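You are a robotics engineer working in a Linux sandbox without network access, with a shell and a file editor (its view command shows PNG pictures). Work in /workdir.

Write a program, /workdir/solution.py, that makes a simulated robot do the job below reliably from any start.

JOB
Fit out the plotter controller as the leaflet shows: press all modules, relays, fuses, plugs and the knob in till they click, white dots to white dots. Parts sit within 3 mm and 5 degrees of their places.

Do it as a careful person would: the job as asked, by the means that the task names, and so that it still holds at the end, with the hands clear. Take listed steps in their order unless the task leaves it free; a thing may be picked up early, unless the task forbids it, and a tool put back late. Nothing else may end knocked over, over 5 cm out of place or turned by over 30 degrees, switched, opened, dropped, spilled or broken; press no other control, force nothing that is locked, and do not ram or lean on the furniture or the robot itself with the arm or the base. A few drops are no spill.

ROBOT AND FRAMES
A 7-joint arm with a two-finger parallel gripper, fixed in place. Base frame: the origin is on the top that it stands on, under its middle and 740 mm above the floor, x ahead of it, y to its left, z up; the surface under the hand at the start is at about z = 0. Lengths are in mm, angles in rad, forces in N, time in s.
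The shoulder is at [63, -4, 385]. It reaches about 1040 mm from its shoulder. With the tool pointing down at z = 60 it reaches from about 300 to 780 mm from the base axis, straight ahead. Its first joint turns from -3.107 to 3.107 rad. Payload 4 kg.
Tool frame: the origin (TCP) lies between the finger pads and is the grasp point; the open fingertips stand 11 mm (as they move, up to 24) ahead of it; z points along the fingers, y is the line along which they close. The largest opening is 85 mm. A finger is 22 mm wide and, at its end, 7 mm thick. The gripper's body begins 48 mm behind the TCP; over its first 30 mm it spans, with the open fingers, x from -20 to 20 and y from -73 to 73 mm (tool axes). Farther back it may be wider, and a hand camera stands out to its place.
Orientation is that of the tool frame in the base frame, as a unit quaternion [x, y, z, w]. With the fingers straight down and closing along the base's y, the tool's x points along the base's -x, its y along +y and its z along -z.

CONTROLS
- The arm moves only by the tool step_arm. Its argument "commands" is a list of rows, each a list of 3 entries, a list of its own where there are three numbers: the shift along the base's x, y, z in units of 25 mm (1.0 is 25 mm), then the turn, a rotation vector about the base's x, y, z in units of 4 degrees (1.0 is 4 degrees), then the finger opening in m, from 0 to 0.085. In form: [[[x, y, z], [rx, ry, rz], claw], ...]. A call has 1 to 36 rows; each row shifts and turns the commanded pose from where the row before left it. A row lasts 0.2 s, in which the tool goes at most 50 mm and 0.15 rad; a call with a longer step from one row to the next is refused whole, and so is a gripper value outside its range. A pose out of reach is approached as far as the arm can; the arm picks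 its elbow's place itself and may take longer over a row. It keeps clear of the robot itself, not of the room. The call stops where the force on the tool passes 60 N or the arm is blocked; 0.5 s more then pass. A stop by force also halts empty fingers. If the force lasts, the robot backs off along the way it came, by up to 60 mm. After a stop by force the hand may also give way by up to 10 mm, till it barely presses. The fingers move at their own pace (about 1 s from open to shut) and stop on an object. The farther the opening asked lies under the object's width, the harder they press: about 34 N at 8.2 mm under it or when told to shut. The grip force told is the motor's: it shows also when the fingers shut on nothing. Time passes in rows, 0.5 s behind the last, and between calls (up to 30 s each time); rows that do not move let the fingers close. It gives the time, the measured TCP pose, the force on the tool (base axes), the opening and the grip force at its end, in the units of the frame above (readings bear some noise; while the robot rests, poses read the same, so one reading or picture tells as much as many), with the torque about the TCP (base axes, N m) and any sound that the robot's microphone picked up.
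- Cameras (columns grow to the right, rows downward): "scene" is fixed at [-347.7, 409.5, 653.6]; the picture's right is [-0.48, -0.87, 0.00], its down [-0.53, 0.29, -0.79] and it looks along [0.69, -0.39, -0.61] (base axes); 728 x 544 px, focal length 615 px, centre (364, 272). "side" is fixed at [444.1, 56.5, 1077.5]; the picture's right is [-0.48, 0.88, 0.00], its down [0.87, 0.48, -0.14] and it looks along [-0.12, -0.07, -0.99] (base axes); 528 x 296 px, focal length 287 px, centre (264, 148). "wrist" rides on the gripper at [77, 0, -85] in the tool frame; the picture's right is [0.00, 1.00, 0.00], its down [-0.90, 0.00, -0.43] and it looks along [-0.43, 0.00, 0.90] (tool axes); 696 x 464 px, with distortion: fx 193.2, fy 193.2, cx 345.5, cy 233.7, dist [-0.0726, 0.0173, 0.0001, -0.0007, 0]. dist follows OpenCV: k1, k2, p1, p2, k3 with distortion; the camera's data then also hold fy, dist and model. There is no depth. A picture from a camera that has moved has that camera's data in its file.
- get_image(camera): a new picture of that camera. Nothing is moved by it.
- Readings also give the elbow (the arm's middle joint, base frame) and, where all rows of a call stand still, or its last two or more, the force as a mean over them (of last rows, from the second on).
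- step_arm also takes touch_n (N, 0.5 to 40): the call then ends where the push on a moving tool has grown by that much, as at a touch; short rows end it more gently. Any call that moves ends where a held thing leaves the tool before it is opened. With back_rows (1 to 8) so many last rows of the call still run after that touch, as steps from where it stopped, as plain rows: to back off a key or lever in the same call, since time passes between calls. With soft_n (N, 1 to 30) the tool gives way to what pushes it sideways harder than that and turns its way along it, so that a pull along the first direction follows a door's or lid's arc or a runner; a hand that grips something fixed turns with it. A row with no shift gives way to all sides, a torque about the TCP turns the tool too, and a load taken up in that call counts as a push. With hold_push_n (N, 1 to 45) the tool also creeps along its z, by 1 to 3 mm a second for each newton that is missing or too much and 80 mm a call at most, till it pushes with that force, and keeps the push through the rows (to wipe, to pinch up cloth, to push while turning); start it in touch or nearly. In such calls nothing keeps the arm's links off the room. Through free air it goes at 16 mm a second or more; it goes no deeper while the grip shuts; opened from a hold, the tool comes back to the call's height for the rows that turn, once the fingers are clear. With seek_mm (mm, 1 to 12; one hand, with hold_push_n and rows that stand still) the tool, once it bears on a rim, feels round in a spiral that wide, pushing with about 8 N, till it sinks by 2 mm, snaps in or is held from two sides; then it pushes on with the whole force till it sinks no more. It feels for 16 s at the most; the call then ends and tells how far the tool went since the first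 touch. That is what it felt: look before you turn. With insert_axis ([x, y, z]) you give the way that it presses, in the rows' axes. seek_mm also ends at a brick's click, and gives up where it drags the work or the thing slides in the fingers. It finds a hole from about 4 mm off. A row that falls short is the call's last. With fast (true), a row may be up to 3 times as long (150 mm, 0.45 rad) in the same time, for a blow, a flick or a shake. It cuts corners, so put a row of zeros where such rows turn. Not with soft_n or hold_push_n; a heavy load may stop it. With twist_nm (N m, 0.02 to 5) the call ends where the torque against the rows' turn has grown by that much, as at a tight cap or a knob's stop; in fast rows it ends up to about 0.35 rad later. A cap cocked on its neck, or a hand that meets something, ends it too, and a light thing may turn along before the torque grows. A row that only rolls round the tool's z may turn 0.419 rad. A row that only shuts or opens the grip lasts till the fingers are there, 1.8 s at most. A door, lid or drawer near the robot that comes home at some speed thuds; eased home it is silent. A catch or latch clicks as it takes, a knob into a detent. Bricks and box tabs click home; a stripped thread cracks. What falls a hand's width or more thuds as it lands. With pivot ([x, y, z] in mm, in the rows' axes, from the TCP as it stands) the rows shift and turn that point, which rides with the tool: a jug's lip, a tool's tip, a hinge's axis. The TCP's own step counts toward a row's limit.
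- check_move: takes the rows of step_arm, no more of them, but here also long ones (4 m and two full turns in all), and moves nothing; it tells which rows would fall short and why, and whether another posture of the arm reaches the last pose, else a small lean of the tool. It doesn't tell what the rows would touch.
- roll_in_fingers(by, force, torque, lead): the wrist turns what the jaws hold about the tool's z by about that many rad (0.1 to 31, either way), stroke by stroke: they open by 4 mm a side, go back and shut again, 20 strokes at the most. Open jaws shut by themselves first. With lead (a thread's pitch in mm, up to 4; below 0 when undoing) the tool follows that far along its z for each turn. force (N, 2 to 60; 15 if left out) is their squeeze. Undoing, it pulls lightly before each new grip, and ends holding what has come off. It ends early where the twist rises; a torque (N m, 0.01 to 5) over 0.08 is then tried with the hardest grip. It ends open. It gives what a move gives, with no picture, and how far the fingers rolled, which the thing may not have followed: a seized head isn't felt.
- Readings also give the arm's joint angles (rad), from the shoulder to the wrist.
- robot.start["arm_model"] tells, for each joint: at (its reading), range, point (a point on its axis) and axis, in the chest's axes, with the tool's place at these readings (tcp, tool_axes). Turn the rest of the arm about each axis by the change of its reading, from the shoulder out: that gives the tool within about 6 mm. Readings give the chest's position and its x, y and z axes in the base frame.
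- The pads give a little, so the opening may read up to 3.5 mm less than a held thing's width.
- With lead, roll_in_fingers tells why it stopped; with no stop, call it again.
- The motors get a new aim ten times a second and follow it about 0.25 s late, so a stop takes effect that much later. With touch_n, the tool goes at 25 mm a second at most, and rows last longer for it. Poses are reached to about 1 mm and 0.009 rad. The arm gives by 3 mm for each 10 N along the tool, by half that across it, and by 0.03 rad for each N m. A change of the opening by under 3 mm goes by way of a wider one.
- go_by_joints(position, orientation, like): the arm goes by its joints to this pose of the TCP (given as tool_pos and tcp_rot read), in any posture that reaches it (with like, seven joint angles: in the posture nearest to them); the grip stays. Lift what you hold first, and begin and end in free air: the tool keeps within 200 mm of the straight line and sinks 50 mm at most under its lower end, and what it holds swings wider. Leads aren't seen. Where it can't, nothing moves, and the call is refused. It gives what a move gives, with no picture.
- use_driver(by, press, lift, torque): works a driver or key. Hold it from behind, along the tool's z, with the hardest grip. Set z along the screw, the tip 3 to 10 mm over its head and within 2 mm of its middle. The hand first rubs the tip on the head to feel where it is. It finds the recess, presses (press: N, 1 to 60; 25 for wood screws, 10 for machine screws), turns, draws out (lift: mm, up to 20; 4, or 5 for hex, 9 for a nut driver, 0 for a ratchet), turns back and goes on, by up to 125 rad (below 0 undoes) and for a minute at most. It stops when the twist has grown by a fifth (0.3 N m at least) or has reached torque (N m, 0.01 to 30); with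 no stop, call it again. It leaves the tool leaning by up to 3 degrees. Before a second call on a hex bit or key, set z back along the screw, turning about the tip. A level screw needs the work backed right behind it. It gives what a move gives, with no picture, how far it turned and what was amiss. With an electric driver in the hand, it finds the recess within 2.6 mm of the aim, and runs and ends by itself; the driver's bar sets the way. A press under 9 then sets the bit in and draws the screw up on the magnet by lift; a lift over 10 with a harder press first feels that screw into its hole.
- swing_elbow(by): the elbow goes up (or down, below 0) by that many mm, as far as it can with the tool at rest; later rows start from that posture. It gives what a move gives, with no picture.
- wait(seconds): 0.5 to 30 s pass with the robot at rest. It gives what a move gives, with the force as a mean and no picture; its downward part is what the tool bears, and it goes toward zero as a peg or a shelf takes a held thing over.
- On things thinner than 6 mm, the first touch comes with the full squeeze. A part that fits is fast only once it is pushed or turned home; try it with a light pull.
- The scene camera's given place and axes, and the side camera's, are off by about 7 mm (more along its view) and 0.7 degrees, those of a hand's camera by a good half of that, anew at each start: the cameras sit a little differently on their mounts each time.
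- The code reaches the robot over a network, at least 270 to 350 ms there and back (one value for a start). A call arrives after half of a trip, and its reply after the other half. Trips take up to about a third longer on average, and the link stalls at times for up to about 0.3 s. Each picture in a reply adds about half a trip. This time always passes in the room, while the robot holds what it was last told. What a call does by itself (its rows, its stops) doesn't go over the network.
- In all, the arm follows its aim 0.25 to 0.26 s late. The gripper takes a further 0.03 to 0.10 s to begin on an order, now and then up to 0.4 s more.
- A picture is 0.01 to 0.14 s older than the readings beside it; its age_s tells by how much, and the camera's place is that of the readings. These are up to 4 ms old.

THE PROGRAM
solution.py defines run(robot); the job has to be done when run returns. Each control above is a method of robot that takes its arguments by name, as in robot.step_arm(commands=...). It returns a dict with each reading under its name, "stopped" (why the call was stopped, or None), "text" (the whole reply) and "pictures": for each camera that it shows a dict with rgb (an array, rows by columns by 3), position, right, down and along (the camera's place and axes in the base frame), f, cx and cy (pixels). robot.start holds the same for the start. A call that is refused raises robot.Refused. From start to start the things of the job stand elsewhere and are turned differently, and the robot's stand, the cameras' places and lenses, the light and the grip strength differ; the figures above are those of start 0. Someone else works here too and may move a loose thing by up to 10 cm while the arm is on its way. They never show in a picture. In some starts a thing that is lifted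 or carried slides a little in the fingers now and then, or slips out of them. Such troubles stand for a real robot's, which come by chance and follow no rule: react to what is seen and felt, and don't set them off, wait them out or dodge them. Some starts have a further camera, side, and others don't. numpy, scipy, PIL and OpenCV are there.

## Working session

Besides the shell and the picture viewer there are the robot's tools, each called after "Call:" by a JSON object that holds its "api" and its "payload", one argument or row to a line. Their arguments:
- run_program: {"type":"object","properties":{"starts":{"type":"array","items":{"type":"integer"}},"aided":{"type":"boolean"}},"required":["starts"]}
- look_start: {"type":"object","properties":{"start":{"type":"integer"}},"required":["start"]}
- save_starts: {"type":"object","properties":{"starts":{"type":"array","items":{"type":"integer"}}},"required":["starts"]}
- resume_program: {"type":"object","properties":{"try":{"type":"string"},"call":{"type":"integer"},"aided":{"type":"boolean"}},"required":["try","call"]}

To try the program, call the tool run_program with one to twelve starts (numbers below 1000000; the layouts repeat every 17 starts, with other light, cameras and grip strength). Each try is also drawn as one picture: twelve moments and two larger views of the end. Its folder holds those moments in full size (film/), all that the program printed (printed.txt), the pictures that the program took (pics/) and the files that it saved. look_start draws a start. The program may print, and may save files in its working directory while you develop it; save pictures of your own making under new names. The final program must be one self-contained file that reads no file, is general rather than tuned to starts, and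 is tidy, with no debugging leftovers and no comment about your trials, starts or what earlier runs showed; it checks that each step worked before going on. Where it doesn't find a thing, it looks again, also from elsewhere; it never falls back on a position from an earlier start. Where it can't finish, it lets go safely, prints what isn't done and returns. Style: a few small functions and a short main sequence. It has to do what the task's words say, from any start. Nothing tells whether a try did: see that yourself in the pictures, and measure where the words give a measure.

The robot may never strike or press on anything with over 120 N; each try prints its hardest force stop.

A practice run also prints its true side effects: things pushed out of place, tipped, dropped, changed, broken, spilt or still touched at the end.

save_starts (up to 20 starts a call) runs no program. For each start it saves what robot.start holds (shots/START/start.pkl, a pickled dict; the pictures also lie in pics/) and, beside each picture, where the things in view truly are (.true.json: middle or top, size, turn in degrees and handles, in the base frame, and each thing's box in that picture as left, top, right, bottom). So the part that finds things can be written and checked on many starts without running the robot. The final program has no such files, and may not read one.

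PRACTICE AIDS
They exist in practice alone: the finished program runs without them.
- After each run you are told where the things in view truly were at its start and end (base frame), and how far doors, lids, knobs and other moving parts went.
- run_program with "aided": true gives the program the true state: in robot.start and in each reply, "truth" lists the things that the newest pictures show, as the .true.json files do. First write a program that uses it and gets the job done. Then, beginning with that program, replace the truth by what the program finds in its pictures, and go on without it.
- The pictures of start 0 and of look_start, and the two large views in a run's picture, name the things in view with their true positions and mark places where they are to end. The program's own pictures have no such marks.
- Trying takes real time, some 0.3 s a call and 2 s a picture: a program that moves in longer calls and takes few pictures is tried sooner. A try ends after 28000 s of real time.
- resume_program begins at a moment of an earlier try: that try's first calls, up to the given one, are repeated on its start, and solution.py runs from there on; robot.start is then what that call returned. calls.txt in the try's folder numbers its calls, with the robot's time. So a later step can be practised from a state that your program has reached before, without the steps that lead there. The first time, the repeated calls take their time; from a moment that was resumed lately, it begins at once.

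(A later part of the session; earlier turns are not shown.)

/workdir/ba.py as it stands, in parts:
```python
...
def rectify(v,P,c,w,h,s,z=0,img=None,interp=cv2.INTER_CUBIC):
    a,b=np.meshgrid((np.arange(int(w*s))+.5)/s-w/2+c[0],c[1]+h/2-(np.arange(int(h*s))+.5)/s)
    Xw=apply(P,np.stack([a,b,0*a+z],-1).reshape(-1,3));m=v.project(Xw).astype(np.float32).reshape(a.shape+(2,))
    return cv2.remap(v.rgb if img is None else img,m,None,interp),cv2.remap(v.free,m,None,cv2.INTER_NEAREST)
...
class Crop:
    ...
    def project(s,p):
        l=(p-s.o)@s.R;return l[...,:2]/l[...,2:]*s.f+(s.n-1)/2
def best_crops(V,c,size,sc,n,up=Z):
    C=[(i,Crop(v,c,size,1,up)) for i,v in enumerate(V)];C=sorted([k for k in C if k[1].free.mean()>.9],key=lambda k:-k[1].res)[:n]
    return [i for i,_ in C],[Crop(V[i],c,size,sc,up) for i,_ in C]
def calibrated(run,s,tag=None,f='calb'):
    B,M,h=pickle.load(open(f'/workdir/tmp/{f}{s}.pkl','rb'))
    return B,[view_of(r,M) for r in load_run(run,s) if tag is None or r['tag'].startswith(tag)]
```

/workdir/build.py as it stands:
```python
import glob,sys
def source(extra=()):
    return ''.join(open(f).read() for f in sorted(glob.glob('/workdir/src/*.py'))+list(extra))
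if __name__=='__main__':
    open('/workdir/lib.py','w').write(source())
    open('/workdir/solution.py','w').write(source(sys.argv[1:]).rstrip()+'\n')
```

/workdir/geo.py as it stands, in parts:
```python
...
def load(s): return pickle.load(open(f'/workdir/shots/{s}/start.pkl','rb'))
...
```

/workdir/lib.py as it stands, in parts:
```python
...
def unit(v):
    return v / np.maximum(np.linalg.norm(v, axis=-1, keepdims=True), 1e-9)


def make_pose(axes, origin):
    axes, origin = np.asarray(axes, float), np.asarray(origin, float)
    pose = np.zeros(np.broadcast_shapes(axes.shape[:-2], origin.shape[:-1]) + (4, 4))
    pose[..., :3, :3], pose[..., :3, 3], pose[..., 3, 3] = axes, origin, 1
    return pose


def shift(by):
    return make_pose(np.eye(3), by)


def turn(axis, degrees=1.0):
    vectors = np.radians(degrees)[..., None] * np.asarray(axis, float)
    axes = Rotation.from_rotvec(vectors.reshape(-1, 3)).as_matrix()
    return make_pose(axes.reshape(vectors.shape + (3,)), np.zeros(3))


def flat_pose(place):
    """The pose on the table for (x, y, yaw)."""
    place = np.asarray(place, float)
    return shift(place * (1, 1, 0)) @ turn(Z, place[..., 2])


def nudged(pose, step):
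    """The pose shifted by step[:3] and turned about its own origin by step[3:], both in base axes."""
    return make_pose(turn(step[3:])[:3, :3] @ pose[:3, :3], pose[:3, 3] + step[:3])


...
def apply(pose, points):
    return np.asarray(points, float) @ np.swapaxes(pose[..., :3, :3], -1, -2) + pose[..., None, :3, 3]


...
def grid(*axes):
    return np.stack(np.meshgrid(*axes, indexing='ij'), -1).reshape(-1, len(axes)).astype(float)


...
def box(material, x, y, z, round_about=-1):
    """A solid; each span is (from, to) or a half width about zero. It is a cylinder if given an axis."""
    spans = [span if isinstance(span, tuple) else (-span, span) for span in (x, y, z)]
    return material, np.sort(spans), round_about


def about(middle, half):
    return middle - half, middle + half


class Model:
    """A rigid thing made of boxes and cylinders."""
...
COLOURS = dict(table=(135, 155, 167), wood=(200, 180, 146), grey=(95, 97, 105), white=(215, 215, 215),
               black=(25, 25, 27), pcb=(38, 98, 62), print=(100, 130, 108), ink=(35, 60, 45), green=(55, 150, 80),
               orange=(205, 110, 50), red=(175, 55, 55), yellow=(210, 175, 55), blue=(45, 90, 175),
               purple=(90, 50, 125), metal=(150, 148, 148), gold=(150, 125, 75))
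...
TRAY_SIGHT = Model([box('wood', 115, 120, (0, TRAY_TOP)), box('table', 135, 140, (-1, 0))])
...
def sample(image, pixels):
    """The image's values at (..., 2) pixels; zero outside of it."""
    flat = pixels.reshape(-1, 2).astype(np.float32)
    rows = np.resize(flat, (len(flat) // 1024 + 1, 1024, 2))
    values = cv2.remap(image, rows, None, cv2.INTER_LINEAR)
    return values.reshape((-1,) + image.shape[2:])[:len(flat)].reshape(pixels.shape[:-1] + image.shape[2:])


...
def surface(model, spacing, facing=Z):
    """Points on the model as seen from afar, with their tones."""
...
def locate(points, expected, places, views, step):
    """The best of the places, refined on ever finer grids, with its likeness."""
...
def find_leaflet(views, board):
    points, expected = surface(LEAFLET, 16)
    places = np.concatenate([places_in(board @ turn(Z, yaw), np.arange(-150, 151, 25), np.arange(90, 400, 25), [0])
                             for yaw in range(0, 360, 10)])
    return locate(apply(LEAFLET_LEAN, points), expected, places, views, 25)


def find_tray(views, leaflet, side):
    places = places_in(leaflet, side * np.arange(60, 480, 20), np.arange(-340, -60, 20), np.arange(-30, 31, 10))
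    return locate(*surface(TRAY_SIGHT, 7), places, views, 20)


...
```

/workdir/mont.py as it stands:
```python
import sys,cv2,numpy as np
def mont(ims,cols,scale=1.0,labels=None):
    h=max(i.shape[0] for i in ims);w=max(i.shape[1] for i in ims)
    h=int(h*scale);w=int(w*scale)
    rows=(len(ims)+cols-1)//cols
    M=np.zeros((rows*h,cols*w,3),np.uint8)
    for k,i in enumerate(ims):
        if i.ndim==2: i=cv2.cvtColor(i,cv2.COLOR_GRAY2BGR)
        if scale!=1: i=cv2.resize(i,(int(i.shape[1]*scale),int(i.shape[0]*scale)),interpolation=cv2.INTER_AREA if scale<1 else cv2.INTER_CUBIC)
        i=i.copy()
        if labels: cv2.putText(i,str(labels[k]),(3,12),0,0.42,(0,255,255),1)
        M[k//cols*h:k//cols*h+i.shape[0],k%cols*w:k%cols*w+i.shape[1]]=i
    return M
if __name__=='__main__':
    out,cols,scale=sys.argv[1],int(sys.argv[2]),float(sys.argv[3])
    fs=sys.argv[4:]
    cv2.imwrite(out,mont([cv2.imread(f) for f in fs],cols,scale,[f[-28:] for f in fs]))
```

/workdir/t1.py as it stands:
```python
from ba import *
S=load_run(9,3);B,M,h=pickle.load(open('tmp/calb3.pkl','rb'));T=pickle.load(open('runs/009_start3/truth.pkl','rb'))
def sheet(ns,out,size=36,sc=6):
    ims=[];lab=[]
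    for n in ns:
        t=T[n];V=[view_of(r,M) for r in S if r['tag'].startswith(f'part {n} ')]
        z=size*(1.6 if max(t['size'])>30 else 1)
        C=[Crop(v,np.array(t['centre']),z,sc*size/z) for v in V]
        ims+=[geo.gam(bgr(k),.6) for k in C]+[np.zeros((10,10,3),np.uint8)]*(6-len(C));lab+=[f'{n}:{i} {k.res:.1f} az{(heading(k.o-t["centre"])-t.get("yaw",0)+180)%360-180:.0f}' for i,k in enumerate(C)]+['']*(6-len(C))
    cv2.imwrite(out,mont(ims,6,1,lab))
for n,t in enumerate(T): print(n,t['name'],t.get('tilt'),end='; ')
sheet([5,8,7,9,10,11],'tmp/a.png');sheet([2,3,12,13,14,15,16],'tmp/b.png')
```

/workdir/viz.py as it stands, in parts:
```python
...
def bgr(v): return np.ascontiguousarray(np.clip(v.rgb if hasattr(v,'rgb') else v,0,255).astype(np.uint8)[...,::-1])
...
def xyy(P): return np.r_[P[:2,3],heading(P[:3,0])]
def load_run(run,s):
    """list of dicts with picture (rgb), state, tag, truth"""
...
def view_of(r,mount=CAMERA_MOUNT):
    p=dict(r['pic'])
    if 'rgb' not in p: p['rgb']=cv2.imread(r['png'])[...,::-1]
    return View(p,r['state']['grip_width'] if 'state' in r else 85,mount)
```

View /workdir/tmp/a.png

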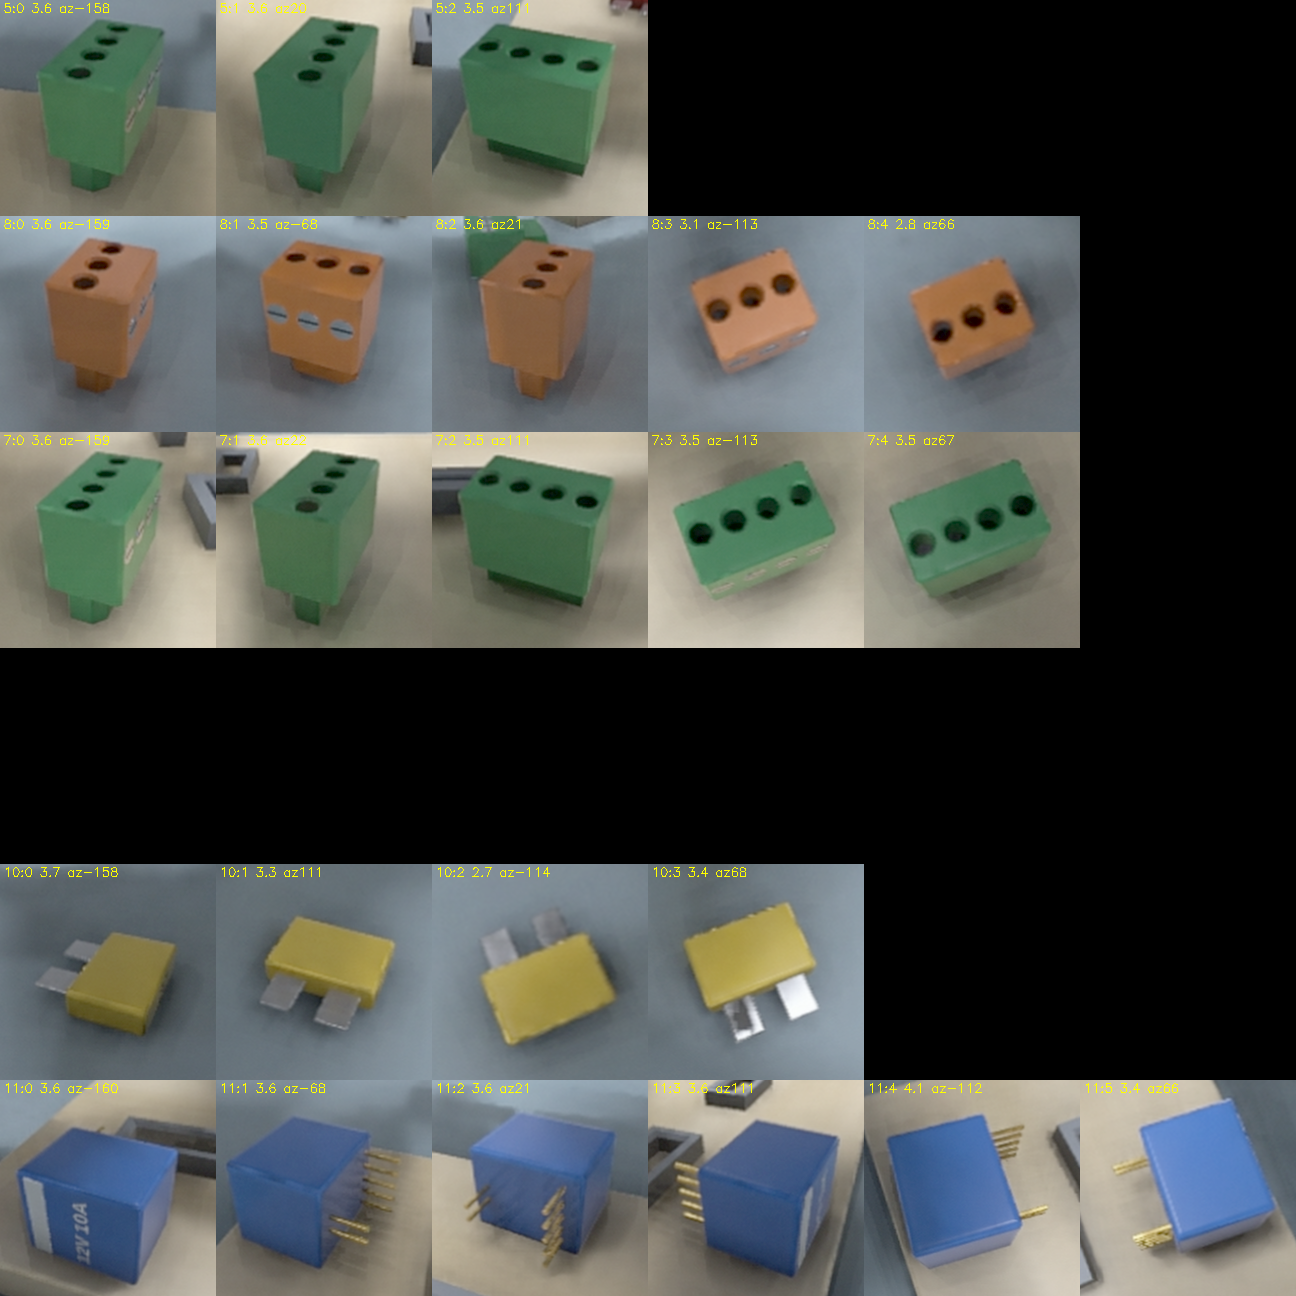

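View /workdir/tmp/b.png

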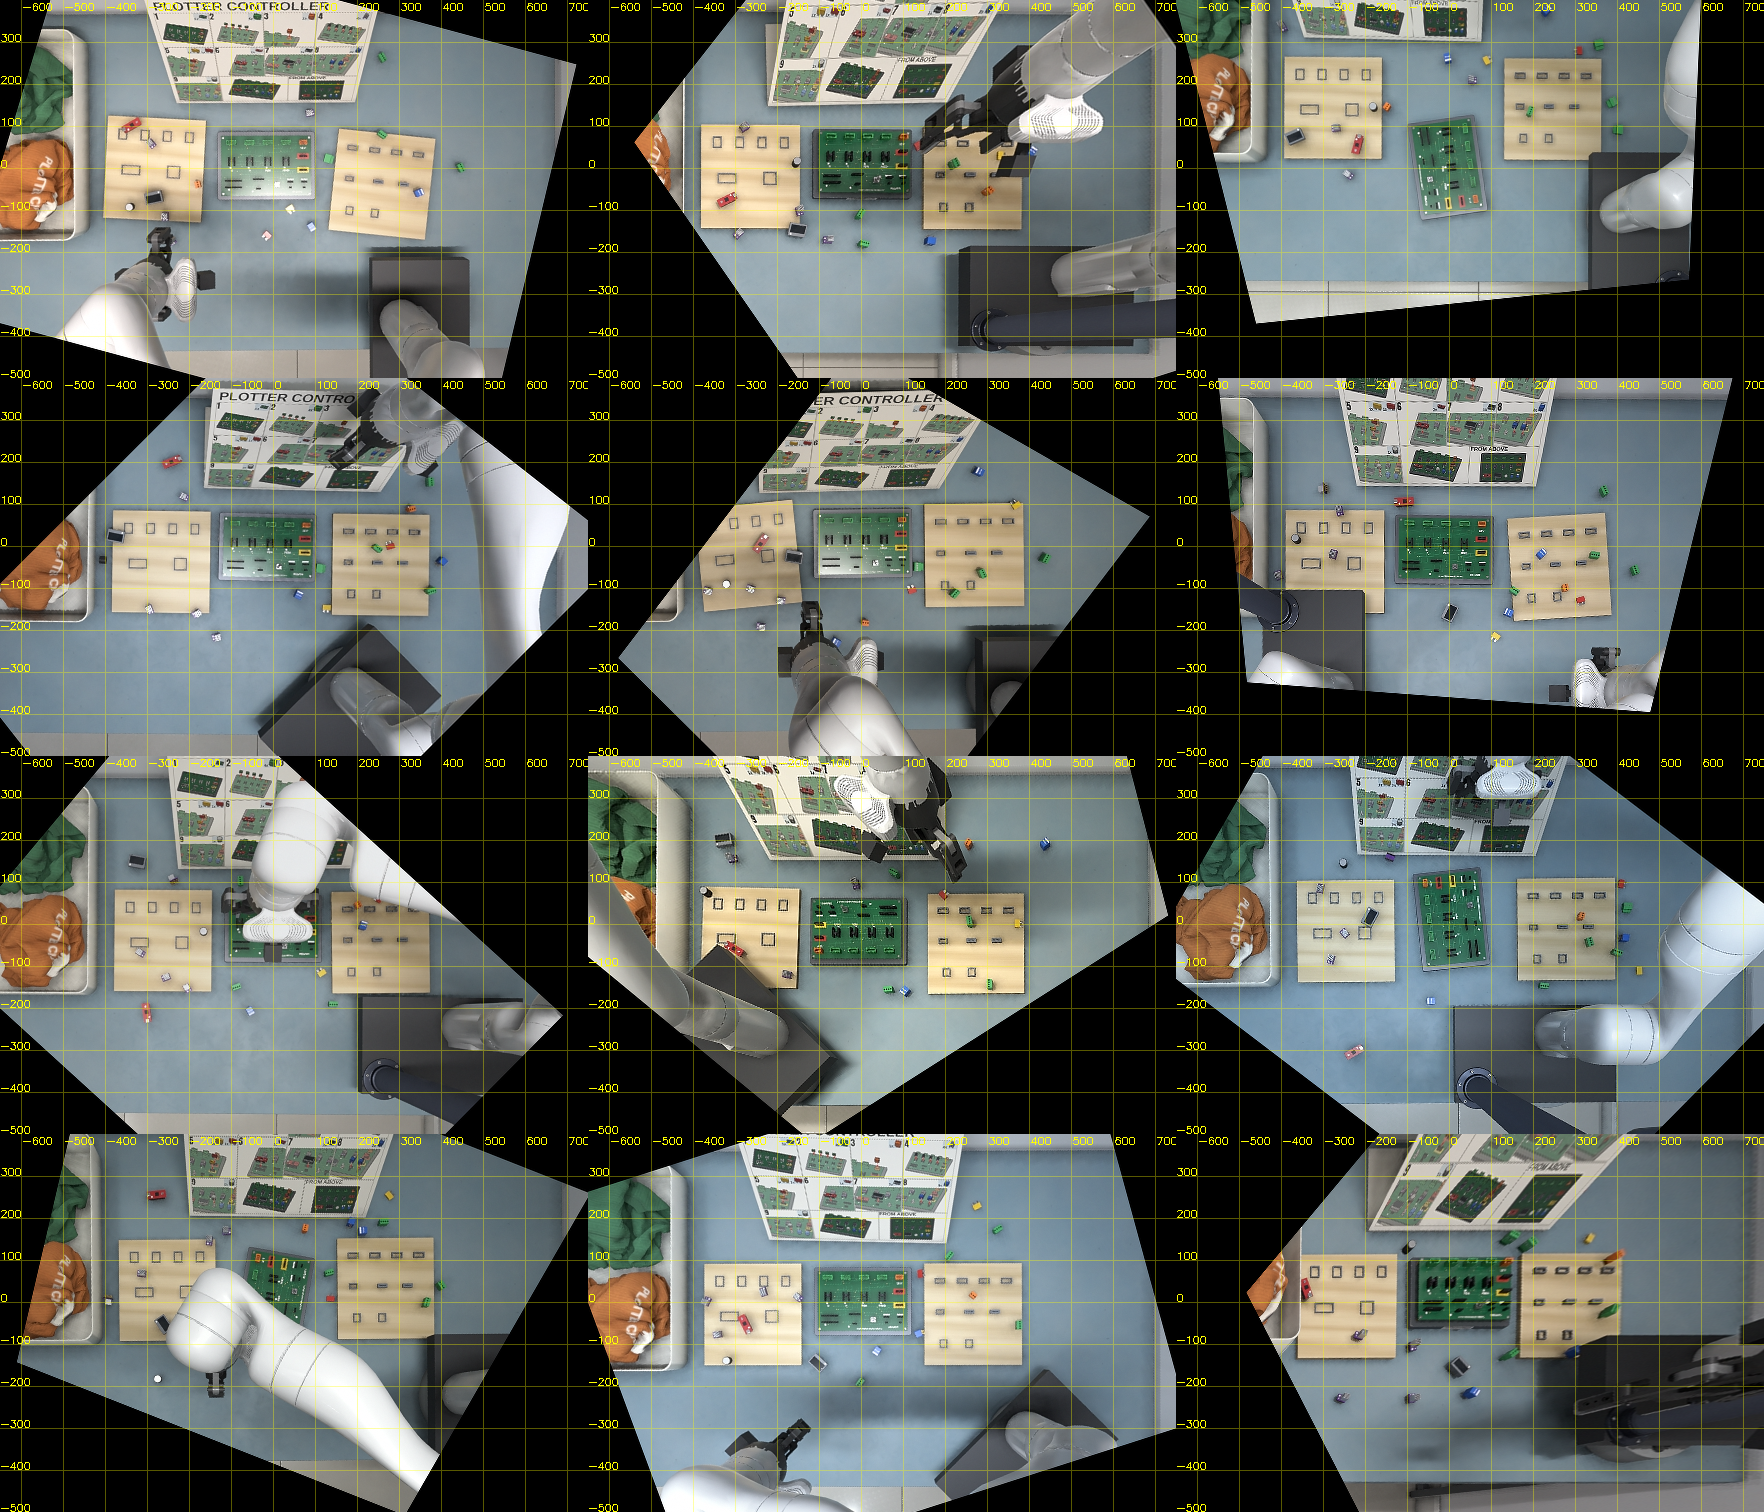

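```bash
cd /workdir && sed -i "s/^sheet(\[5.*/sheet([1,2,6,13,14,15],'tmp\/b.png')/" t1.py && python3 t1.py >/dev/null
```

```text
(no output)
```

View /workdir/tmp/b.png

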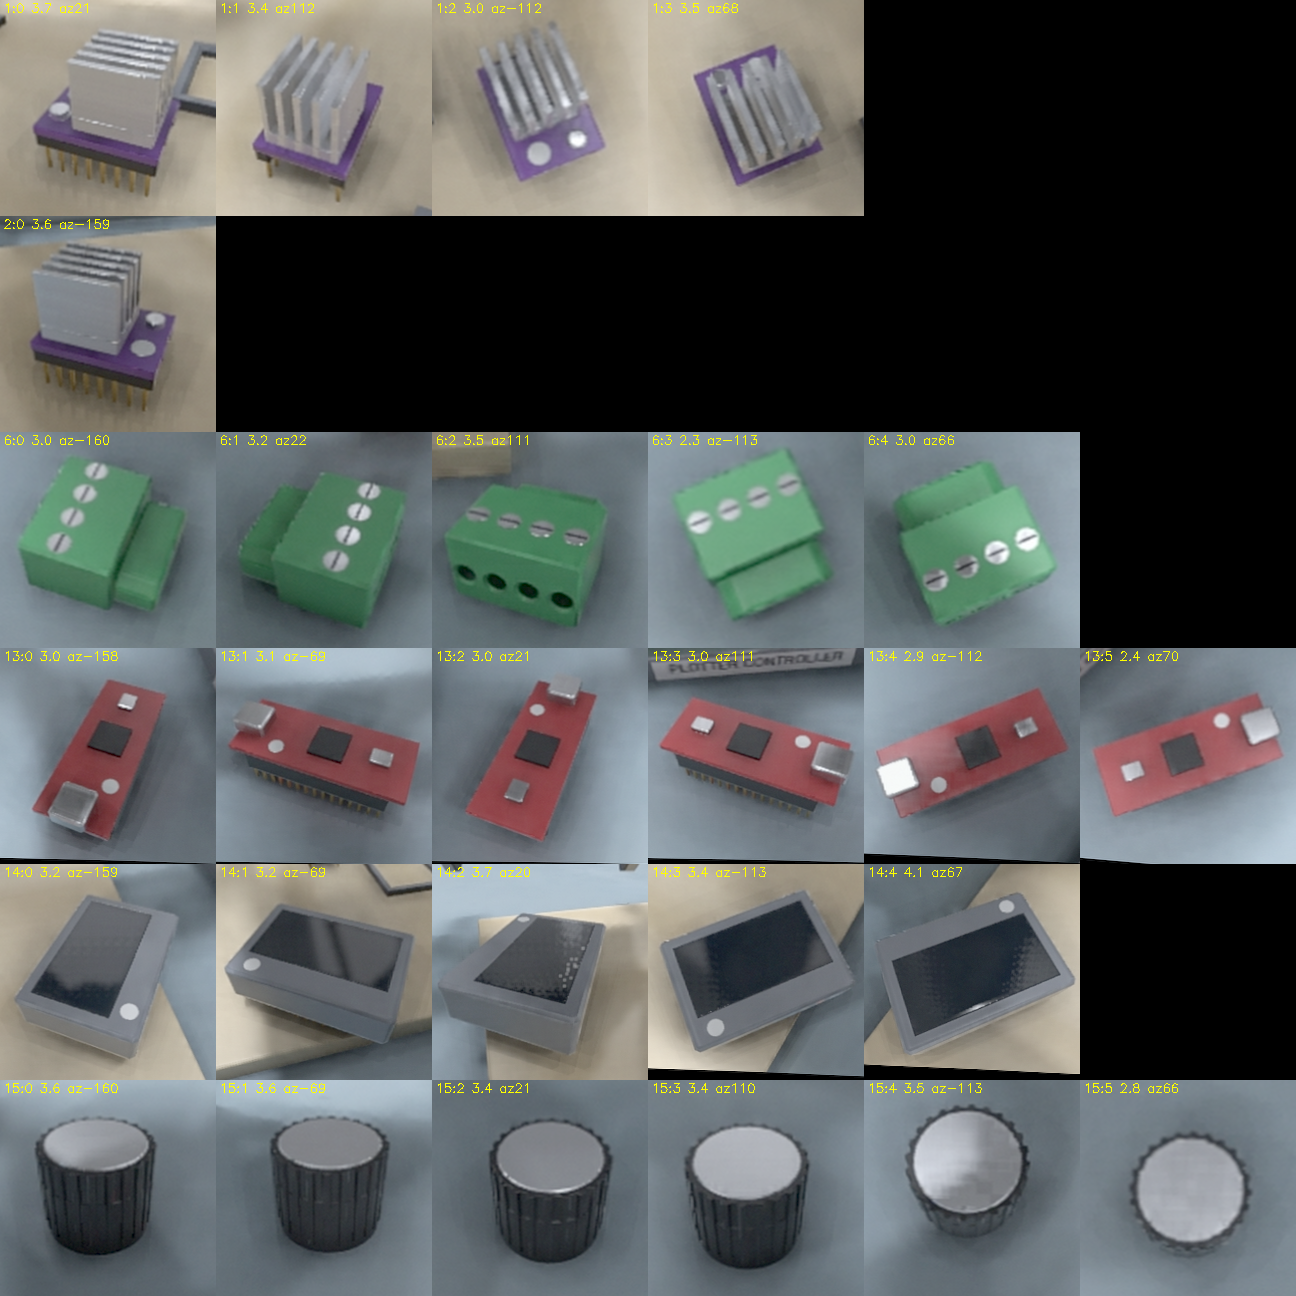

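```bash
cd /workdir && cat > src/e_fit.py <<'EOF'


# ---------------------------------------------------------------- fitting a model to pictures

CONTRAST = np.float32([[0.33, 0.7, 0.35], [0.33, -0.7, 0.35], [0.33, 0, -0.7]])


def blurred(image, sigma):
    return cv2.GaussianBlur(np.float32(image), (0, 0), sigma).reshape(image.shape)


def spread(image, known, sigma):
    """The local mean of the image where it is known, carried on into the rest."""
    both = np.dstack([image * known[..., None], known])
    both = blurred(both, sigma) + 1e-4 * both.mean((0, 1)) + 1e-12
    return both[..., :-1] / both[..., -1:]


def plausible(seen, own):
    """The colour nearest to the seen one that light, shade and glare can make of a material's own."""
    level, own_level = seen.mean(-1, keepdims=True), own.mean(-1, keepdims=True)
    tint, own_tint = seen - level, own - own_level
    strength = (tint * own_tint).sum(-1, keepdims=True) / ((own_tint ** 2).sum(-1, keepdims=True) + 1)
    level = np.clip(level, 0.5 * own_level - 10, 1.5 * own_level + 25)
    expected = level + np.clip(strength, 0.45, 1.5) * own_tint
    return expected + np.clip(seen - expected, -0.04 * level, 0.04 * level)


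class Patch:
    """The part of a view about a point, resampled as if the camera were aimed at it."""

    def __init__(self, view, middle, radius, spacing):
        self.eye, self.spacing = view.camera[:3, 3], spacing
        self.distance, self.along = np.linalg.norm(middle - self.eye), unit(middle - self.eye)
        across = unit(np.cross(self.along, (0.8, 0.5, 0.1)))
        self.axes, steps = np.array([across, np.cross(self.along, across)]), np.arange(-radius, radius + 0.01, spacing)
        points = middle + grid(steps, steps) @ self.axes
        self.rays, self.shape = unit(points - self.eye), (len(steps), len(steps))
        pixels = view.project(points).reshape(self.shape + (2,))
        self.rgb, self.free = sample(view.rgb, pixels), sample(view.free, pixels) > 0
        self.pixel = spacing / np.linalg.norm(np.diff(pixels, axis=0), axis=2).mean()

    def cast(self, model, pose):
        depth, face = model.cast((self.eye - pose[:3, 3]) @ pose[:3, :3], self.rays @ pose[:3, :3])
        return depth.reshape(self.shape), face.reshape(self.shape)

    def draw(self, model, pose, blur):
        """The patch, the model drawn over its background in the best-fitting colours, and the model's depth."""
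        depth, face = self.cast(model, pose)
        faces = np.unique(face[face >= 0])
        sigma = np.hypot(blur, 0.8 * self.pixel) / self.spacing
        seen, cover = blurred(self.rgb, blur / self.spacing), blurred(face[..., None] == np.r_[-1, faces], sigma)
        ground = cover[..., :1] * spread(seen, (cover[..., 0] > 0.95) & self.free, sigma + 1.2 / self.spacing)
        own = np.float32([COLOURS[model.materials[f // 3]] for f in faces]).reshape(-1, 3)
        shares = cover[self.free, 1:]
        colours = np.linalg.solve(shares.T @ shares + 0.5 * np.eye(len(faces)), shares.T @ (seen - ground)[self.free] + 0.5 * own)
        drawn = ground + cover[..., 1:] @ np.float32(plausible(colours, own))
        return seen, drawn, spread(np.where(face < 0, 0, depth - self.distance)[..., None], face >= 0, sigma) + self.distance

    def compare(self, model, pose, blur):
        """The misfit, and the normal equations for a step of the pose."""
        seen, drawn, depth = self.draw(model, pose, blur)
        error = (seen - drawn) @ CONTRAST
        square = (error ** 2).sum(2) / 12 ** 2
        slopes = np.stack(np.gradient(drawn @ CONTRAST, self.spacing, axis=(0, 1)), -1)
        used = self.free & ((slopes ** 2).sum((2, 3)) > 9)
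        rays, depth = self.rays[used.ravel()], depth[used]
        pull = slopes[used] @ self.axes
        pull = (pull - (pull @ rays[..., None]) * self.along) * (self.distance / depth)[..., None]
        lever = np.radians(self.eye + depth * rays - pose[:3, 3])
        weight = (1 + square[used]) ** -0.5
        rows = (np.dstack([pull, np.cross(lever[:, None], pull)]) * weight[:, None, None]).reshape(-1, 6)
        return np.log1p(square[self.free]).sum() * self.spacing ** 2, rows.T @ rows, -rows.T @ (error[used] * weight[:, None]).ravel()


def refine(model, pose, patches, freedom, blurs):
    """The pose that fits the patches best, moved only along the rows of freedom, and its misfit."""
    for blur in blurs:
        misfit, matrix, vector = (sum(terms) for terms in zip(*(patch.compare(model, pose, blur) for patch in patches)))
        matrix = freedom @ matrix @ freedom.T
        step = np.linalg.solve(matrix + (1e-4 * np.trace(matrix) + 1) * np.eye(len(freedom)), freedom @ vector) @ freedom
        pose = nudged(pose, 1.5 * step / max(1, np.abs(step / (1, 1, 1, 5, 5, 5)).max()))
    return pose, misfit
EOF
cat > fitdim.py <<'EOF'
from ba import *
def fitdims(make,p0,items,radius,free=(0,1,5),spacing=.25,iters=6,out=None):
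    """items: list of (pose, views). make(dict)->Model"""
    names=list(p0);x=np.array([p0[k] for k in names],float);poses=[p for p,_ in items]
    m=make(p0);mid=(m.low+m.high)/2
    PP=[[Patch(v,apply(p,[mid])[0],radius,spacing) for v in V] for p,V in items]
    Fr=np.eye(6)[list(free)]
    def res(x,poses,blur):
        m=make(dict(zip(names,x)));o=[]
        for p,P in zip(poses,PP):
            for q in P:
                s,d,_=q.draw(m,p,blur);o.append(((s-d)@CONTRAST*q.free[...,None])[::2,::2].reshape(-1,3))
        return np.concatenate(o)
    for it in range(iters):
        blur=[1,.7,.5,.3,.3,.3,.3,.3,.3][it];m=make(dict(zip(names,x)))
        if len(free): poses=[refine(m,p,P,Fr,[blur]*2)[0] for p,P in zip(poses,PP)]
        r=res(x,poses,blur);w=(1+(r**2).sum(1,keepdims=True)/144)**-.5;h=.15
        J=[((res(x+h*e,poses,blur)-res(x-h*e,poses,blur))*w).ravel()/(2*h) for e in np.eye(len(x))]
        J=np.array(J).T;A=J.T@J;dx=-np.linalg.solve(A+1e-4*np.trace(A)/len(x)*np.eye(len(x)),J.T@(r*w).ravel());x=x+np.clip(1.3*dx,-1,1)
    print(' '.join(f'{k}={v:.2f}' for k,v in zip(names,x)),'| last step',abs(dx).max().round(2),[xyy(p) for p in poses] if len(free) else '')
    m=make(dict(zip(names,x)));ims=[]
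    for p,P in zip(poses,PP):
        for q in P:
            s,d,_=q.draw(m,p,.1);ims.append(cv2.resize(geo.gam(np.vstack([bgr(s),bgr(d)]),.7),(130,260)))
    return ims
EOF
cat > t1.py <<'EOF'
from fitdim import *
S=load_run(9,3);B,M,h=pickle.load(open('tmp/calb3.pkl','rb'));T=pickle.load(open('runs/009_start3/truth.pkl','rb'))
def item(n,extra=np.eye(4),lift=None):
    t=T[n];V=[view_of(r,M) for r in S if r['tag'].startswith(f'part {n} ')]
    z=t.get('foot_top_z',[0])[0]
    return shift((*t['centre'][:2],z+(lift or 0)))@turn(Z,t.get('yaw',0))@extra,V
def plug(n,col):
    def f(p): return Model([box(col,p['w'],p['d'],(p['z0'],p['z1'])),box(col,p['tw'],(p['t0'],p['t1']),(0,p['z0']))]+[s for x in (np.arange(n)-(n-1)/2)*5.08 for s in (box('black',about(x,p['hr']),about(p['hy'],p['hr']),(p['z1']-1,p['z1']+.02),2),box('metal',about(x,p['sr']),(-p['d']-.05,0),about(p['sz'],p['sr']),1))])
    return f
ims=[]
k=sys.argv[1]
if 'p' in k:
    ims+=fitdims(plug(4,'green'),dict(w=10.1,d=6,z0=7,z1=22,tw=8.5,t0=-3,t1=3,hr=1.5,hy=1,sr=1.7,sz=17),[item(7),item(6,turn(X,-90)@shift(-11*Z),6)],19)[::2]
    ims+=fitdims(plug(3,'orange'),dict(w=7.6,d=6,z0=7,z1=22,tw=6,t0=-3,t1=3,hr=1.5,hy=1,sr=1.7,sz=17),[item(8)],19)[:2]
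    f=lambda p:Model([box('yellow',p['w'],p['d'],(p['z0'],p['z1']))]+[box('metal',(s*p['b0'],s*p['b1']),.4,(0,p['z0'])) for s in(-1,1)])
    ims+=fitdims(f,dict(w=9.5,d=2.5,z0=6.5,z1=19,b0=2,b1=7.3),[item(10,turn(X,90)@shift(-9.5*Z),2.6)],17)[:3]
if 'd' in k:
    f=lambda p:Model([box('purple',p['w'],p['d'],(p['z0'],p['z1'])),box('metal',p['sw'],(p['s0'],p['s1']),(p['z1'],p['top'])),box('white',about(p['dx'],p['dr']),about(p['dy'],p['dr']),(p['z1']-1,p['z1']+.05),2),box('metal',about(p['px'],1.5),about(p['py'],1.5),(p['z1'],p['z1']+1),2)]+[box('black',about(s*6.35,1.25),p['d']-.1,(p['h0'],p['z0'])) for s in (-1,1)]+[box('gold',about(s*6.35,.3),about(y,.3),(0,6)) for s in(-1,1) for y in (np.arange(8)-3.5)*2.54])
    ims+=fitdims(f,dict(w=7.6,d=10.3,z0=8.5,z1=10.1,sw=5.5,s0=-4,s1=9,top=22,dx=-3,dy=-7.3,dr=2,px=3.5,py=-7.3,h0=6),[item(1),item(2)],20)
    f=lambda p:Model([box('blue',p['w'],p['d'],(p['z0'],p['z1'])),box('white',p['sw'],(p['s0'],p['s1']),(p['z1']-1,p['z1']+.05))]+[box('gold',about(x,.3),about(p['p5'],.3),(0,p['z0'])) for x in (np.arange(5)-2)*2.54]+[box('gold',about(x,.3),about(p['p2'],.3),(0,p['z0'])) for x in (-1.27,1.27)])
    ims+=fitdims(f,dict(w=7.7,d=9.5,z0=6.5,z1=22,sw=6,s0=5.5,s1=8.5,p5=7,p2=-7),[item(12)],20)[:5]
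if 'm' in k:
    f=lambda p:Model([box('red',p['w'],p['d'],(p['z0'],p['z1'])),box('metal',(p['u0'],p['u1']),p['uw'],(p['z1'],p['top'])),box('white',about(p['dx'],p['dr']),about(p['dy'],p['dr']),(p['z1']-1,p['z1']+.05),2),box('metal',about(p['px'],2.2),2,(p['z1'],p['z1']+1.5)),box('black',about(p['cx'],p['cw']),p['cw'],(p['z1'],p['z1']+1))]+[box('black',(p['a0'],p['a1']),about(s*7.62,1.25),(p['h0'],p['z0'])) for s in (-1,1)])
    ims+=fitdims(f,dict(w=22.5,d=9,z0=12.4,z1=14,u0=-23.5,u1=-15.5,uw=3.8,top=18,dx=-11,dy=-5,dr=2,px=13,cx=1,cw=4,a0=-19,a1=19,h0=6),[item(13)],30,spacing=.33)[:4]
    f=lambda p:Model([box('grey',p['w'],p['d'],(p['z0'],p['z1'])),box('black',p['sw'],(p['s0'],p['s1']),(p['z1']-1,p['z1']+.05)),box('white',about(p['dx'],p['dr']),about(p['dy'],p['dr']),(p['z1']-1,p['z1']+.05),2)])
    ims+=fitdims(f,dict(w=20,d=14,z0=6,z1=16,sw=17,s0=-7,s1=11,dx=-15,dy=-10.5,dr=2),[item(14)],30,spacing=.33)[:4]
    f=lambda p:Model([box('black',p['r'],p['r'],(0,p['z1']),2),box('metal',p['q'],p['q'],(1,p['z2']),2)])
    ims+=fitdims(f,dict(r=9,q=8,z1=15.5,z2=16),[item(15)],18,free=(0,1))[:2]
cv2.imwrite(f'tmp/a{k}.png',mont(ims,10))
EOF
python3 build.py; export OMP_NUM_THREADS=1 OPENBLAS_NUM_THREADS=1; time (python3 t1.py p & python3 t1.py d; wait; python3 t1.py m); python3 mont.py tmp/a.png 1 1 tmp/ap.png tmp/ad.png tmp/am.png
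```

```text
w=9.91 d=6.05 z0=7.84 z1=21.79 tw=8.01 t0=-2.47 t1=-0.48 hr=1.67 hy=0.93 sr=1.92 sz=16.24 | last step 0.1 [array([ 222.1 , -285.96,  156.6 ]), array([ 328.  , -126.81, -118.31])]
w=7.45 d=5.95 z0=7.81 z1=21.94 tw=5.01 t0=-1.56 t1=0.35 hr=1.62 hy=1.17 sr=1.99 sz=15.83 | last step 0.25 [array([360.95, -89.7 ,  27.73])]
w=9.30 d=2.19 z0=6.68 z1=18.57 b0=2.31 b1=6.93 | last step 0.01 [array([ 322.11,  -35.74, -155.42])]
w=7.43 d=10.10 z0=8.67 z1=10.39 sw=5.91 s0=-3.96 s1=8.86 top=21.63 dx=-3.15 dy=-7.45 dr=1.89 px=3.65 py=-7.65 h0=6.17 | last step 0.07 [array([ 702.61, -218.88,   93.32]), array([ 773.05, -158.69,  -31.98])]
w=7.48 d=9.12 z0=6.31 z1=21.49 sw=6.97 s0=5.16 s1=8.20 p5=7.56 p2=-4.50 | last step 0.04 [array([ 300.32, -204.1 ,   27.31])]
w=22.36 d=8.87 z0=12.73 z1=14.32 u0=-22.78 u1=-15.38 uw=3.61 top=18.29 dx=-11.09 dy=-5.08 dr=1.94 px=14.44 cx=1.35 cw=4.54 a0=-18.87 a1=18.59 h0=6.97 | last step 0.09 [array([ 455.31, -165.  ,  -28.11])]
w=19.60 d=13.47 z0=6.01 z1=15.78 sw=17.05 s0=-7.07 s1=10.75 dx=-14.27 dy=-10.40 dr=1.91 | last step 0.06 [array([ 626.09, -205.21, -122.79])]
r=9.13 q=7.96 z1=15.95 z2=16.21 | last step 0.01 [array([496.01, -82.26,   0.  ])]
real	2m29.539s
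user	3m34.393s
sys	0m8.113s
```

View /workdir/tmp/a.png

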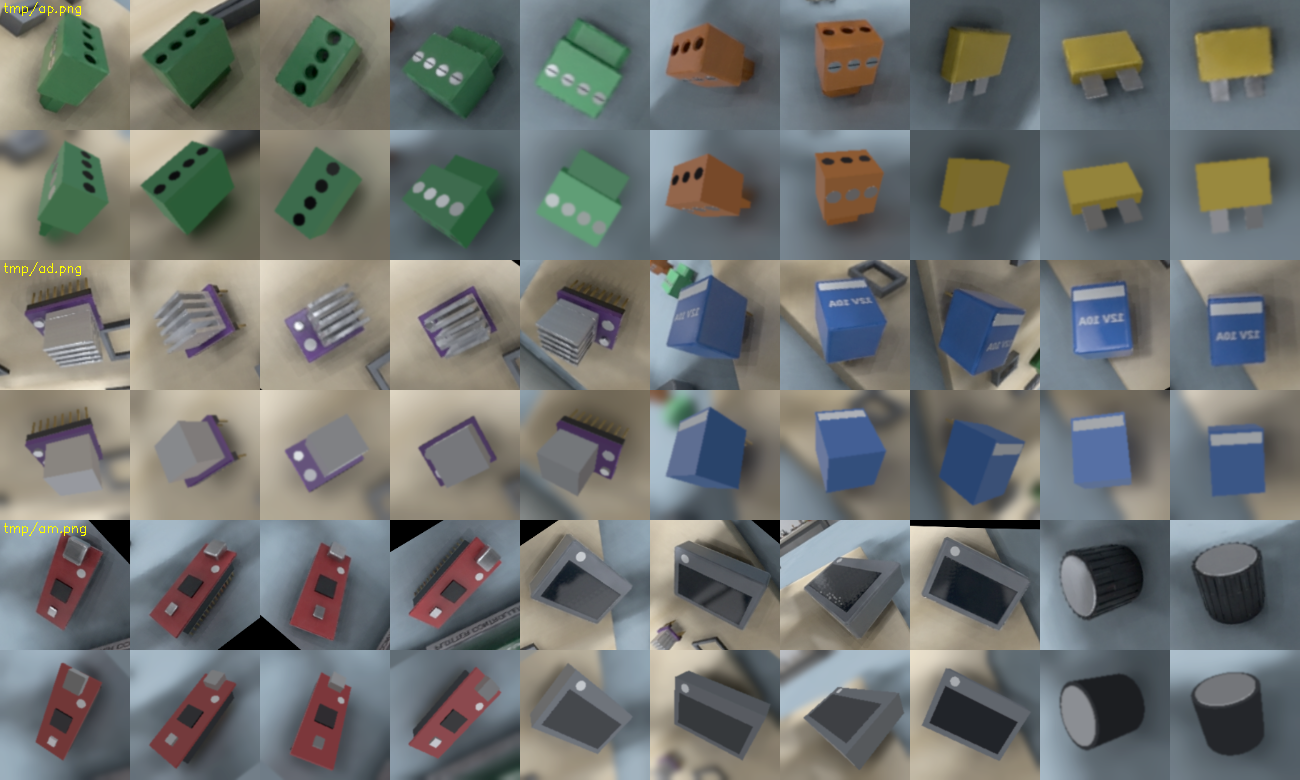

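```bash
cd /workdir && cat > t2.py <<'EOF'
from fitdim import *
S=load_run(9,3);B,M,h=pickle.load(open('tmp/calb3.pkl','rb'));T=pickle.load(open('runs/009_start3/truth.pkl','rb'))
VV=lambda n:[view_of(r,M) for r in S if r['tag'].startswith(f'part {n} ')]
ims=[]
def face(v,P,c,w,h,s=11):
    im,_=rectify(v,P,c,w,h,s,interp=cv2.INTER_LANCZOS4);ims.append(geo.grid(geo.gam(bgr(im),.5),w,h,s,2,c,alpha=.15))
P=flat_pose((222.1,-285.96,156.6))@shift(9*Z);V=VV(7)
face(V[0],P@shift(-8.5*X)@make_pose(np.c_[Y,Z,X],(0,0,0)),(0,6),20,20);face(V[1],P@shift(8.5*X)@make_pose(np.c_[Y,Z,X],(0,0,0)),(0,6),20,20)
P=flat_pose((360.95,-89.7,27.73));V=VV(8)
face(V[0],P@shift(-6*X)@make_pose(np.c_[Y,Z,X],(0,0,0)),(0,6),20,20);face(V[2],P@shift(6*X)@make_pose(np.c_[Y,Z,X],(0,0,0)),(0,6),20,20)
P=flat_pose((328.,-126.81,-118.31));V=VV(6);face(V[3],P@shift(9*Z),(0,6),22,20,10)
V=VV(11)
f=lambda p:Model([box('blue',p['w'],p['d'],(p['z0'],p['z1'])),box('white',7,(5.2,8.2),(p['z1']-1,p['z1']+.05))]+[box('gold',about(x*p['q'],.4),about(p['p5'],.4),(0,p['z0'])) for x in (np.arange(5)-2)]+[box('gold',about(x*p['q2']+p['o'],.4),about(p['p2'],.4),(0,p['z0'])) for x in (-.5,.5)])
m=f(p0:=dict(w=7.5,d=9.2,z0=6.5,z1=22,p5=7,p2=-7,q=2.54,q2=2.54,o=0))
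PP=[Patch(v,np.array(T[11]['centre']),20,.5) for v in V]
c=[refine(m,shift((106,-360,16.6))@turn(Z,y)@turn(Y,s)@shift(-11*Z),PP,np.eye(6)[[0,1,5]],[1.5,1,1,.5,.5]) for y in range(0,360,90) for s in (90,-90)]
print([round(k[1]) for k in c]);P=min(c,key=lambda k:k[1])[0]
i2=fitdims(f,p0,[(P,V)],20,free=(0,1,2,5))
cv2.imwrite('tmp/ap.png',mont([mont(ims,5),mont(i2,6)],1))
EOF
cat > t3.py <<'EOF'
from fitdim import *
ims=[]
D=[calibrated(8,s,'board') for s in (3,4)]
def ring(col,x,y,w,d,t,top): return [box(col,about(x+s*(w-t/2),t/2),about(y,d),(0,top)) for s in(-1,1)]+[box(col,about(x,w-t),about(y+s*(d-t/2),t/2),(0,top)) for s in(-1,1)]
def go(name,f,p0,xs,rad):
    print(name,end=' ')
    m=f(p0);mid=(m.low+m.high)/2;items=[]
    for B,V in D:
        for x in xs:
            P=B@shift((x,0,20));I,_=best_crops(V,apply(P,[mid])[0],30,1,10//len(xs));items.append((P,[V[i] for i in I]))
    ims.extend(fitdims(f,p0,items,rad,free=(),spacing=.33,iters=5)[:1])
go('green',lambda p:Model(ring('green',p['x'],p['y'],p['w'],p['d'],p['t'],p['top'])),dict(x=0,y=55,w=10.5,d=5,t=1.6,top=9),(-80,46),17)
go('orange',lambda p:Model(ring('orange',p['x'],p['y'],p['w'],p['d'],p['t'],p['top'])),dict(x=86,y=55,w=8,d=5,t=1.6,top=9),(0,),15)
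go('driver',lambda p:Model([box('black',about(p['x']+s*p['e'],p['w']),about(p['y'],p['d']),(0,p['top'])) for s in(-1,1)]+[box('black',about(p['x'],p['r']),about(p['cy'],p['r']),(0,p['ch']),2)]),dict(x=0,y=11,w=1.8,d=10.7,e=6.35,top=8.5,r=2.5,cy=15,ch=6),(-80,46),18)
go('fuse',lambda p:Model([box('black',about(p['x'],p['w']),about(p['y'],p['d']),(0,p['top'])),box('yellow',about(p['px'],p['pw']),about(p['py'],p['pd']),(0,.02))]),dict(x=86,y=-10,w=9,d=2,top=9,px=86,py=-10,pw=13.5,pd=6.5),(0,),18)
go('rfuse',lambda p:Model([box('black',about(p['x'],p['w']),about(p['y'],p['d']),(0,p['top'])),box('red',about(p['px'],13.5),about(p['py'],6.5),(0,.02))]),dict(x=86,y=22,w=9,d=2,top=9,px=86,py=22),(0,),18)
go('relay',lambda p:Model([box('black',about(p['x'],p['w']),about(p['y'],p['d']),(0,p['top'])),box('black',about(p['x2'],p['w2']),about(p['y2'],p['d']),(0,p['top'])),box('white',about(p['px'],p['pw']),about(p['py'],p['pd']),(0,.02))]),dict(x=0,y=-37,w=6.5,d=1.7,top=7,x2=0,w2=3,y2=-51,px=0,py=-32,pw=7.5,pd=1.5),(56,88),17)
go('proc',lambda p:Model([box('black',about(p['x'],p['w']),about(p['y']+s*p['e'],p['d']),(0,p['top'])) for s in(-1,1)]+[box('white',about(p['px'],2.3),about(p['py'],2.3),(0,.02),2)]),dict(x=-76,y=-43,w=19.5,d=1.8,e=7.62,top=8.5,px=-86.5,py=-55.5),(0,),27)
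go('disp',lambda p:Model([box('black',about(p['x'],p['w']),about(p['y'],p['d']),(0,p['top'])),box('black',about(p['x2'],p['w2']),about(p['y2'],p['d']),(0,p['top']))]),dict(x=-18,y=-31.5,w=13,d=1.8,top=8.5,x2=-18,w2=5,y2=-53.5),(0,),22)
go('enc',lambda p:Model([box('metal',about(p['x'],p['w']),about(p['y'],p['w']),(0,p['a'])),box('metal',about(p['x'],p['r']),about(p['y'],p['r']),(0,p['b']),2),box('metal',about(p['x'],p['q']),about(p['y'],p['q']),(0,p['top']),2)]),dict(x=26,y=-46,w=6,a=6.5,r=4.5,b=10,q=3,top=22),(0,),18)
cv2.imwrite('tmp/ad.png',mont(ims,9))
EOF
export OMP_NUM_THREADS=1 OPENBLAS_NUM_THREADS=1; time (python3 t2.py & python3 t3.py; wait); python3 mont.py tmp/a.png 1 1 tmp/ap.png tmp/ad.png; python3 -c "
import cv2;i=cv2.imread('tmp/a.png');cv2.imwrite('tmp/a.png',i[:790])"
```

```text
[5392, 5572, 6627, 3361, 5686, 5386, 3765, 6481]
w=7.22 d=9.17 z0=6.67 z1=21.84 p5=6.39 p2=-6.67 q=2.35 q2=2.56 o=-0.37 | last step 0.04 [array([ 107.42, -348.84,   85.17])]
green x=-0.09 y=54.16 w=10.69 d=4.67 t=0.92 top=9.61 | last step 0.06 
orange x=86.29 y=54.20 w=8.54 d=4.89 t=1.58 top=9.64 | last step 0.04 
driver x=0.06 y=10.12 w=1.84 d=10.78 e=6.25 top=8.42 r=2.82 cy=13.15 ch=7.50 | last step 0.23 
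fuse x=86.11 y=-9.89 w=9.14 d=2.47 top=9.20 px=85.93 py=-9.97 pw=13.63 pd=6.49 | last step 0.03 
rfuse x=86.07 y=22.13 w=9.14 d=2.42 top=9.20 px=85.98 py=21.95 | last step 0.05 
relay x=0.02 y=-37.44 w=6.94 d=1.95 top=8.15 x2=0.02 w2=3.14 y2=-50.46 px=-0.05 py=-31.89 pw=7.64 pd=1.54 | last step 0.03 
proc x=-75.95 y=-41.93 w=19.56 d=1.86 e=7.64 top=7.99 px=-86.81 py=-55.42 | last step 0.05 
disp x=-17.89 y=-30.94 w=13.19 d=1.97 top=8.13 x2=-17.96 w2=5.63 y2=-52.97 | last step 0.01 
enc x=25.39 y=-45.11 w=4.64 a=5.77 r=4.28 b=10.44 q=2.48 top=21.00 | last step 0.1 
real	2m21.658s
user	2m49.293s
sys	0m1.931s
```

View /workdir/tmp/a.png

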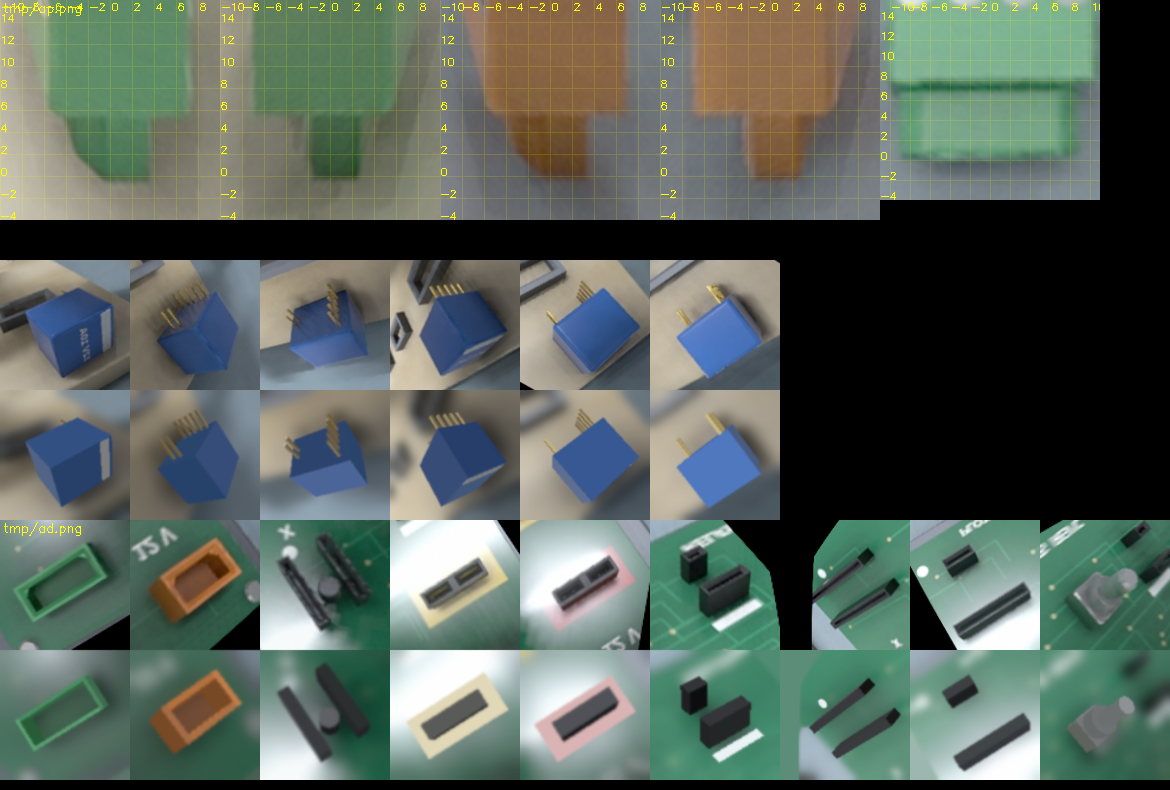

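```bash
cd /workdir && cat > t1.py <<'EOF'
from ba import *
import warnings;warnings.simplefilter('ignore')
def med(V,P,c,w,h,s,z):
    I=[rectify(v,P,c,w,h,s,z) for v in V]
    return geo.gam(bgr(np.nan_to_num(np.nanmedian(np.array([np.where(m[...,None]>0,i,np.nan) for i,m in I],np.float32),0))),.8)
a=[];b=[]
for s in (3,4):
    B,V=calibrated(8,s,'board');I,_=best_crops(V,apply(B,[(26,-45,40)])[0],20,1,3)
    a+=[geo.grid(med([V[i]],B,(26,-44),16,16,12,42),16,16,12,2,(26,-44),alpha=.2) for i in I]
B,V=calibrated(8,3);L,_=find_leaflet(V[:3],B);_,W=calibrated(8,3,'tray')
TT=[]
for side in (-1,1):
    T,sc=find_tray(V[:3],L,side);U=[v for v in W if np.linalg.norm((v.camera-T)[:2,3])<120]
    T,sc=locate(*surface(TRAY_SIGHT,2),xyy(T)[None],U,3);print(xyy(T),sc,len(U));TT.append(T)
    b.append(geo.grid(med(U,T,(0,0),250,260,2.5,9),250,260,2.5,20,alpha=.2))
pickle.dump(TT,open('tmp/trays3.pkl','wb'))
cv2.imwrite('tmp/a.png',np.vstack([cv2.copyMakeBorder(mont(a,6),0,0,0,98,0),mont(b,2)]))
EOF
python3 t1.py
```

```text
[ 728.52 -257.58 -178.15] 0.5323685 5
[ 190.31 -255.24  179.77] 0.43555352 7
```

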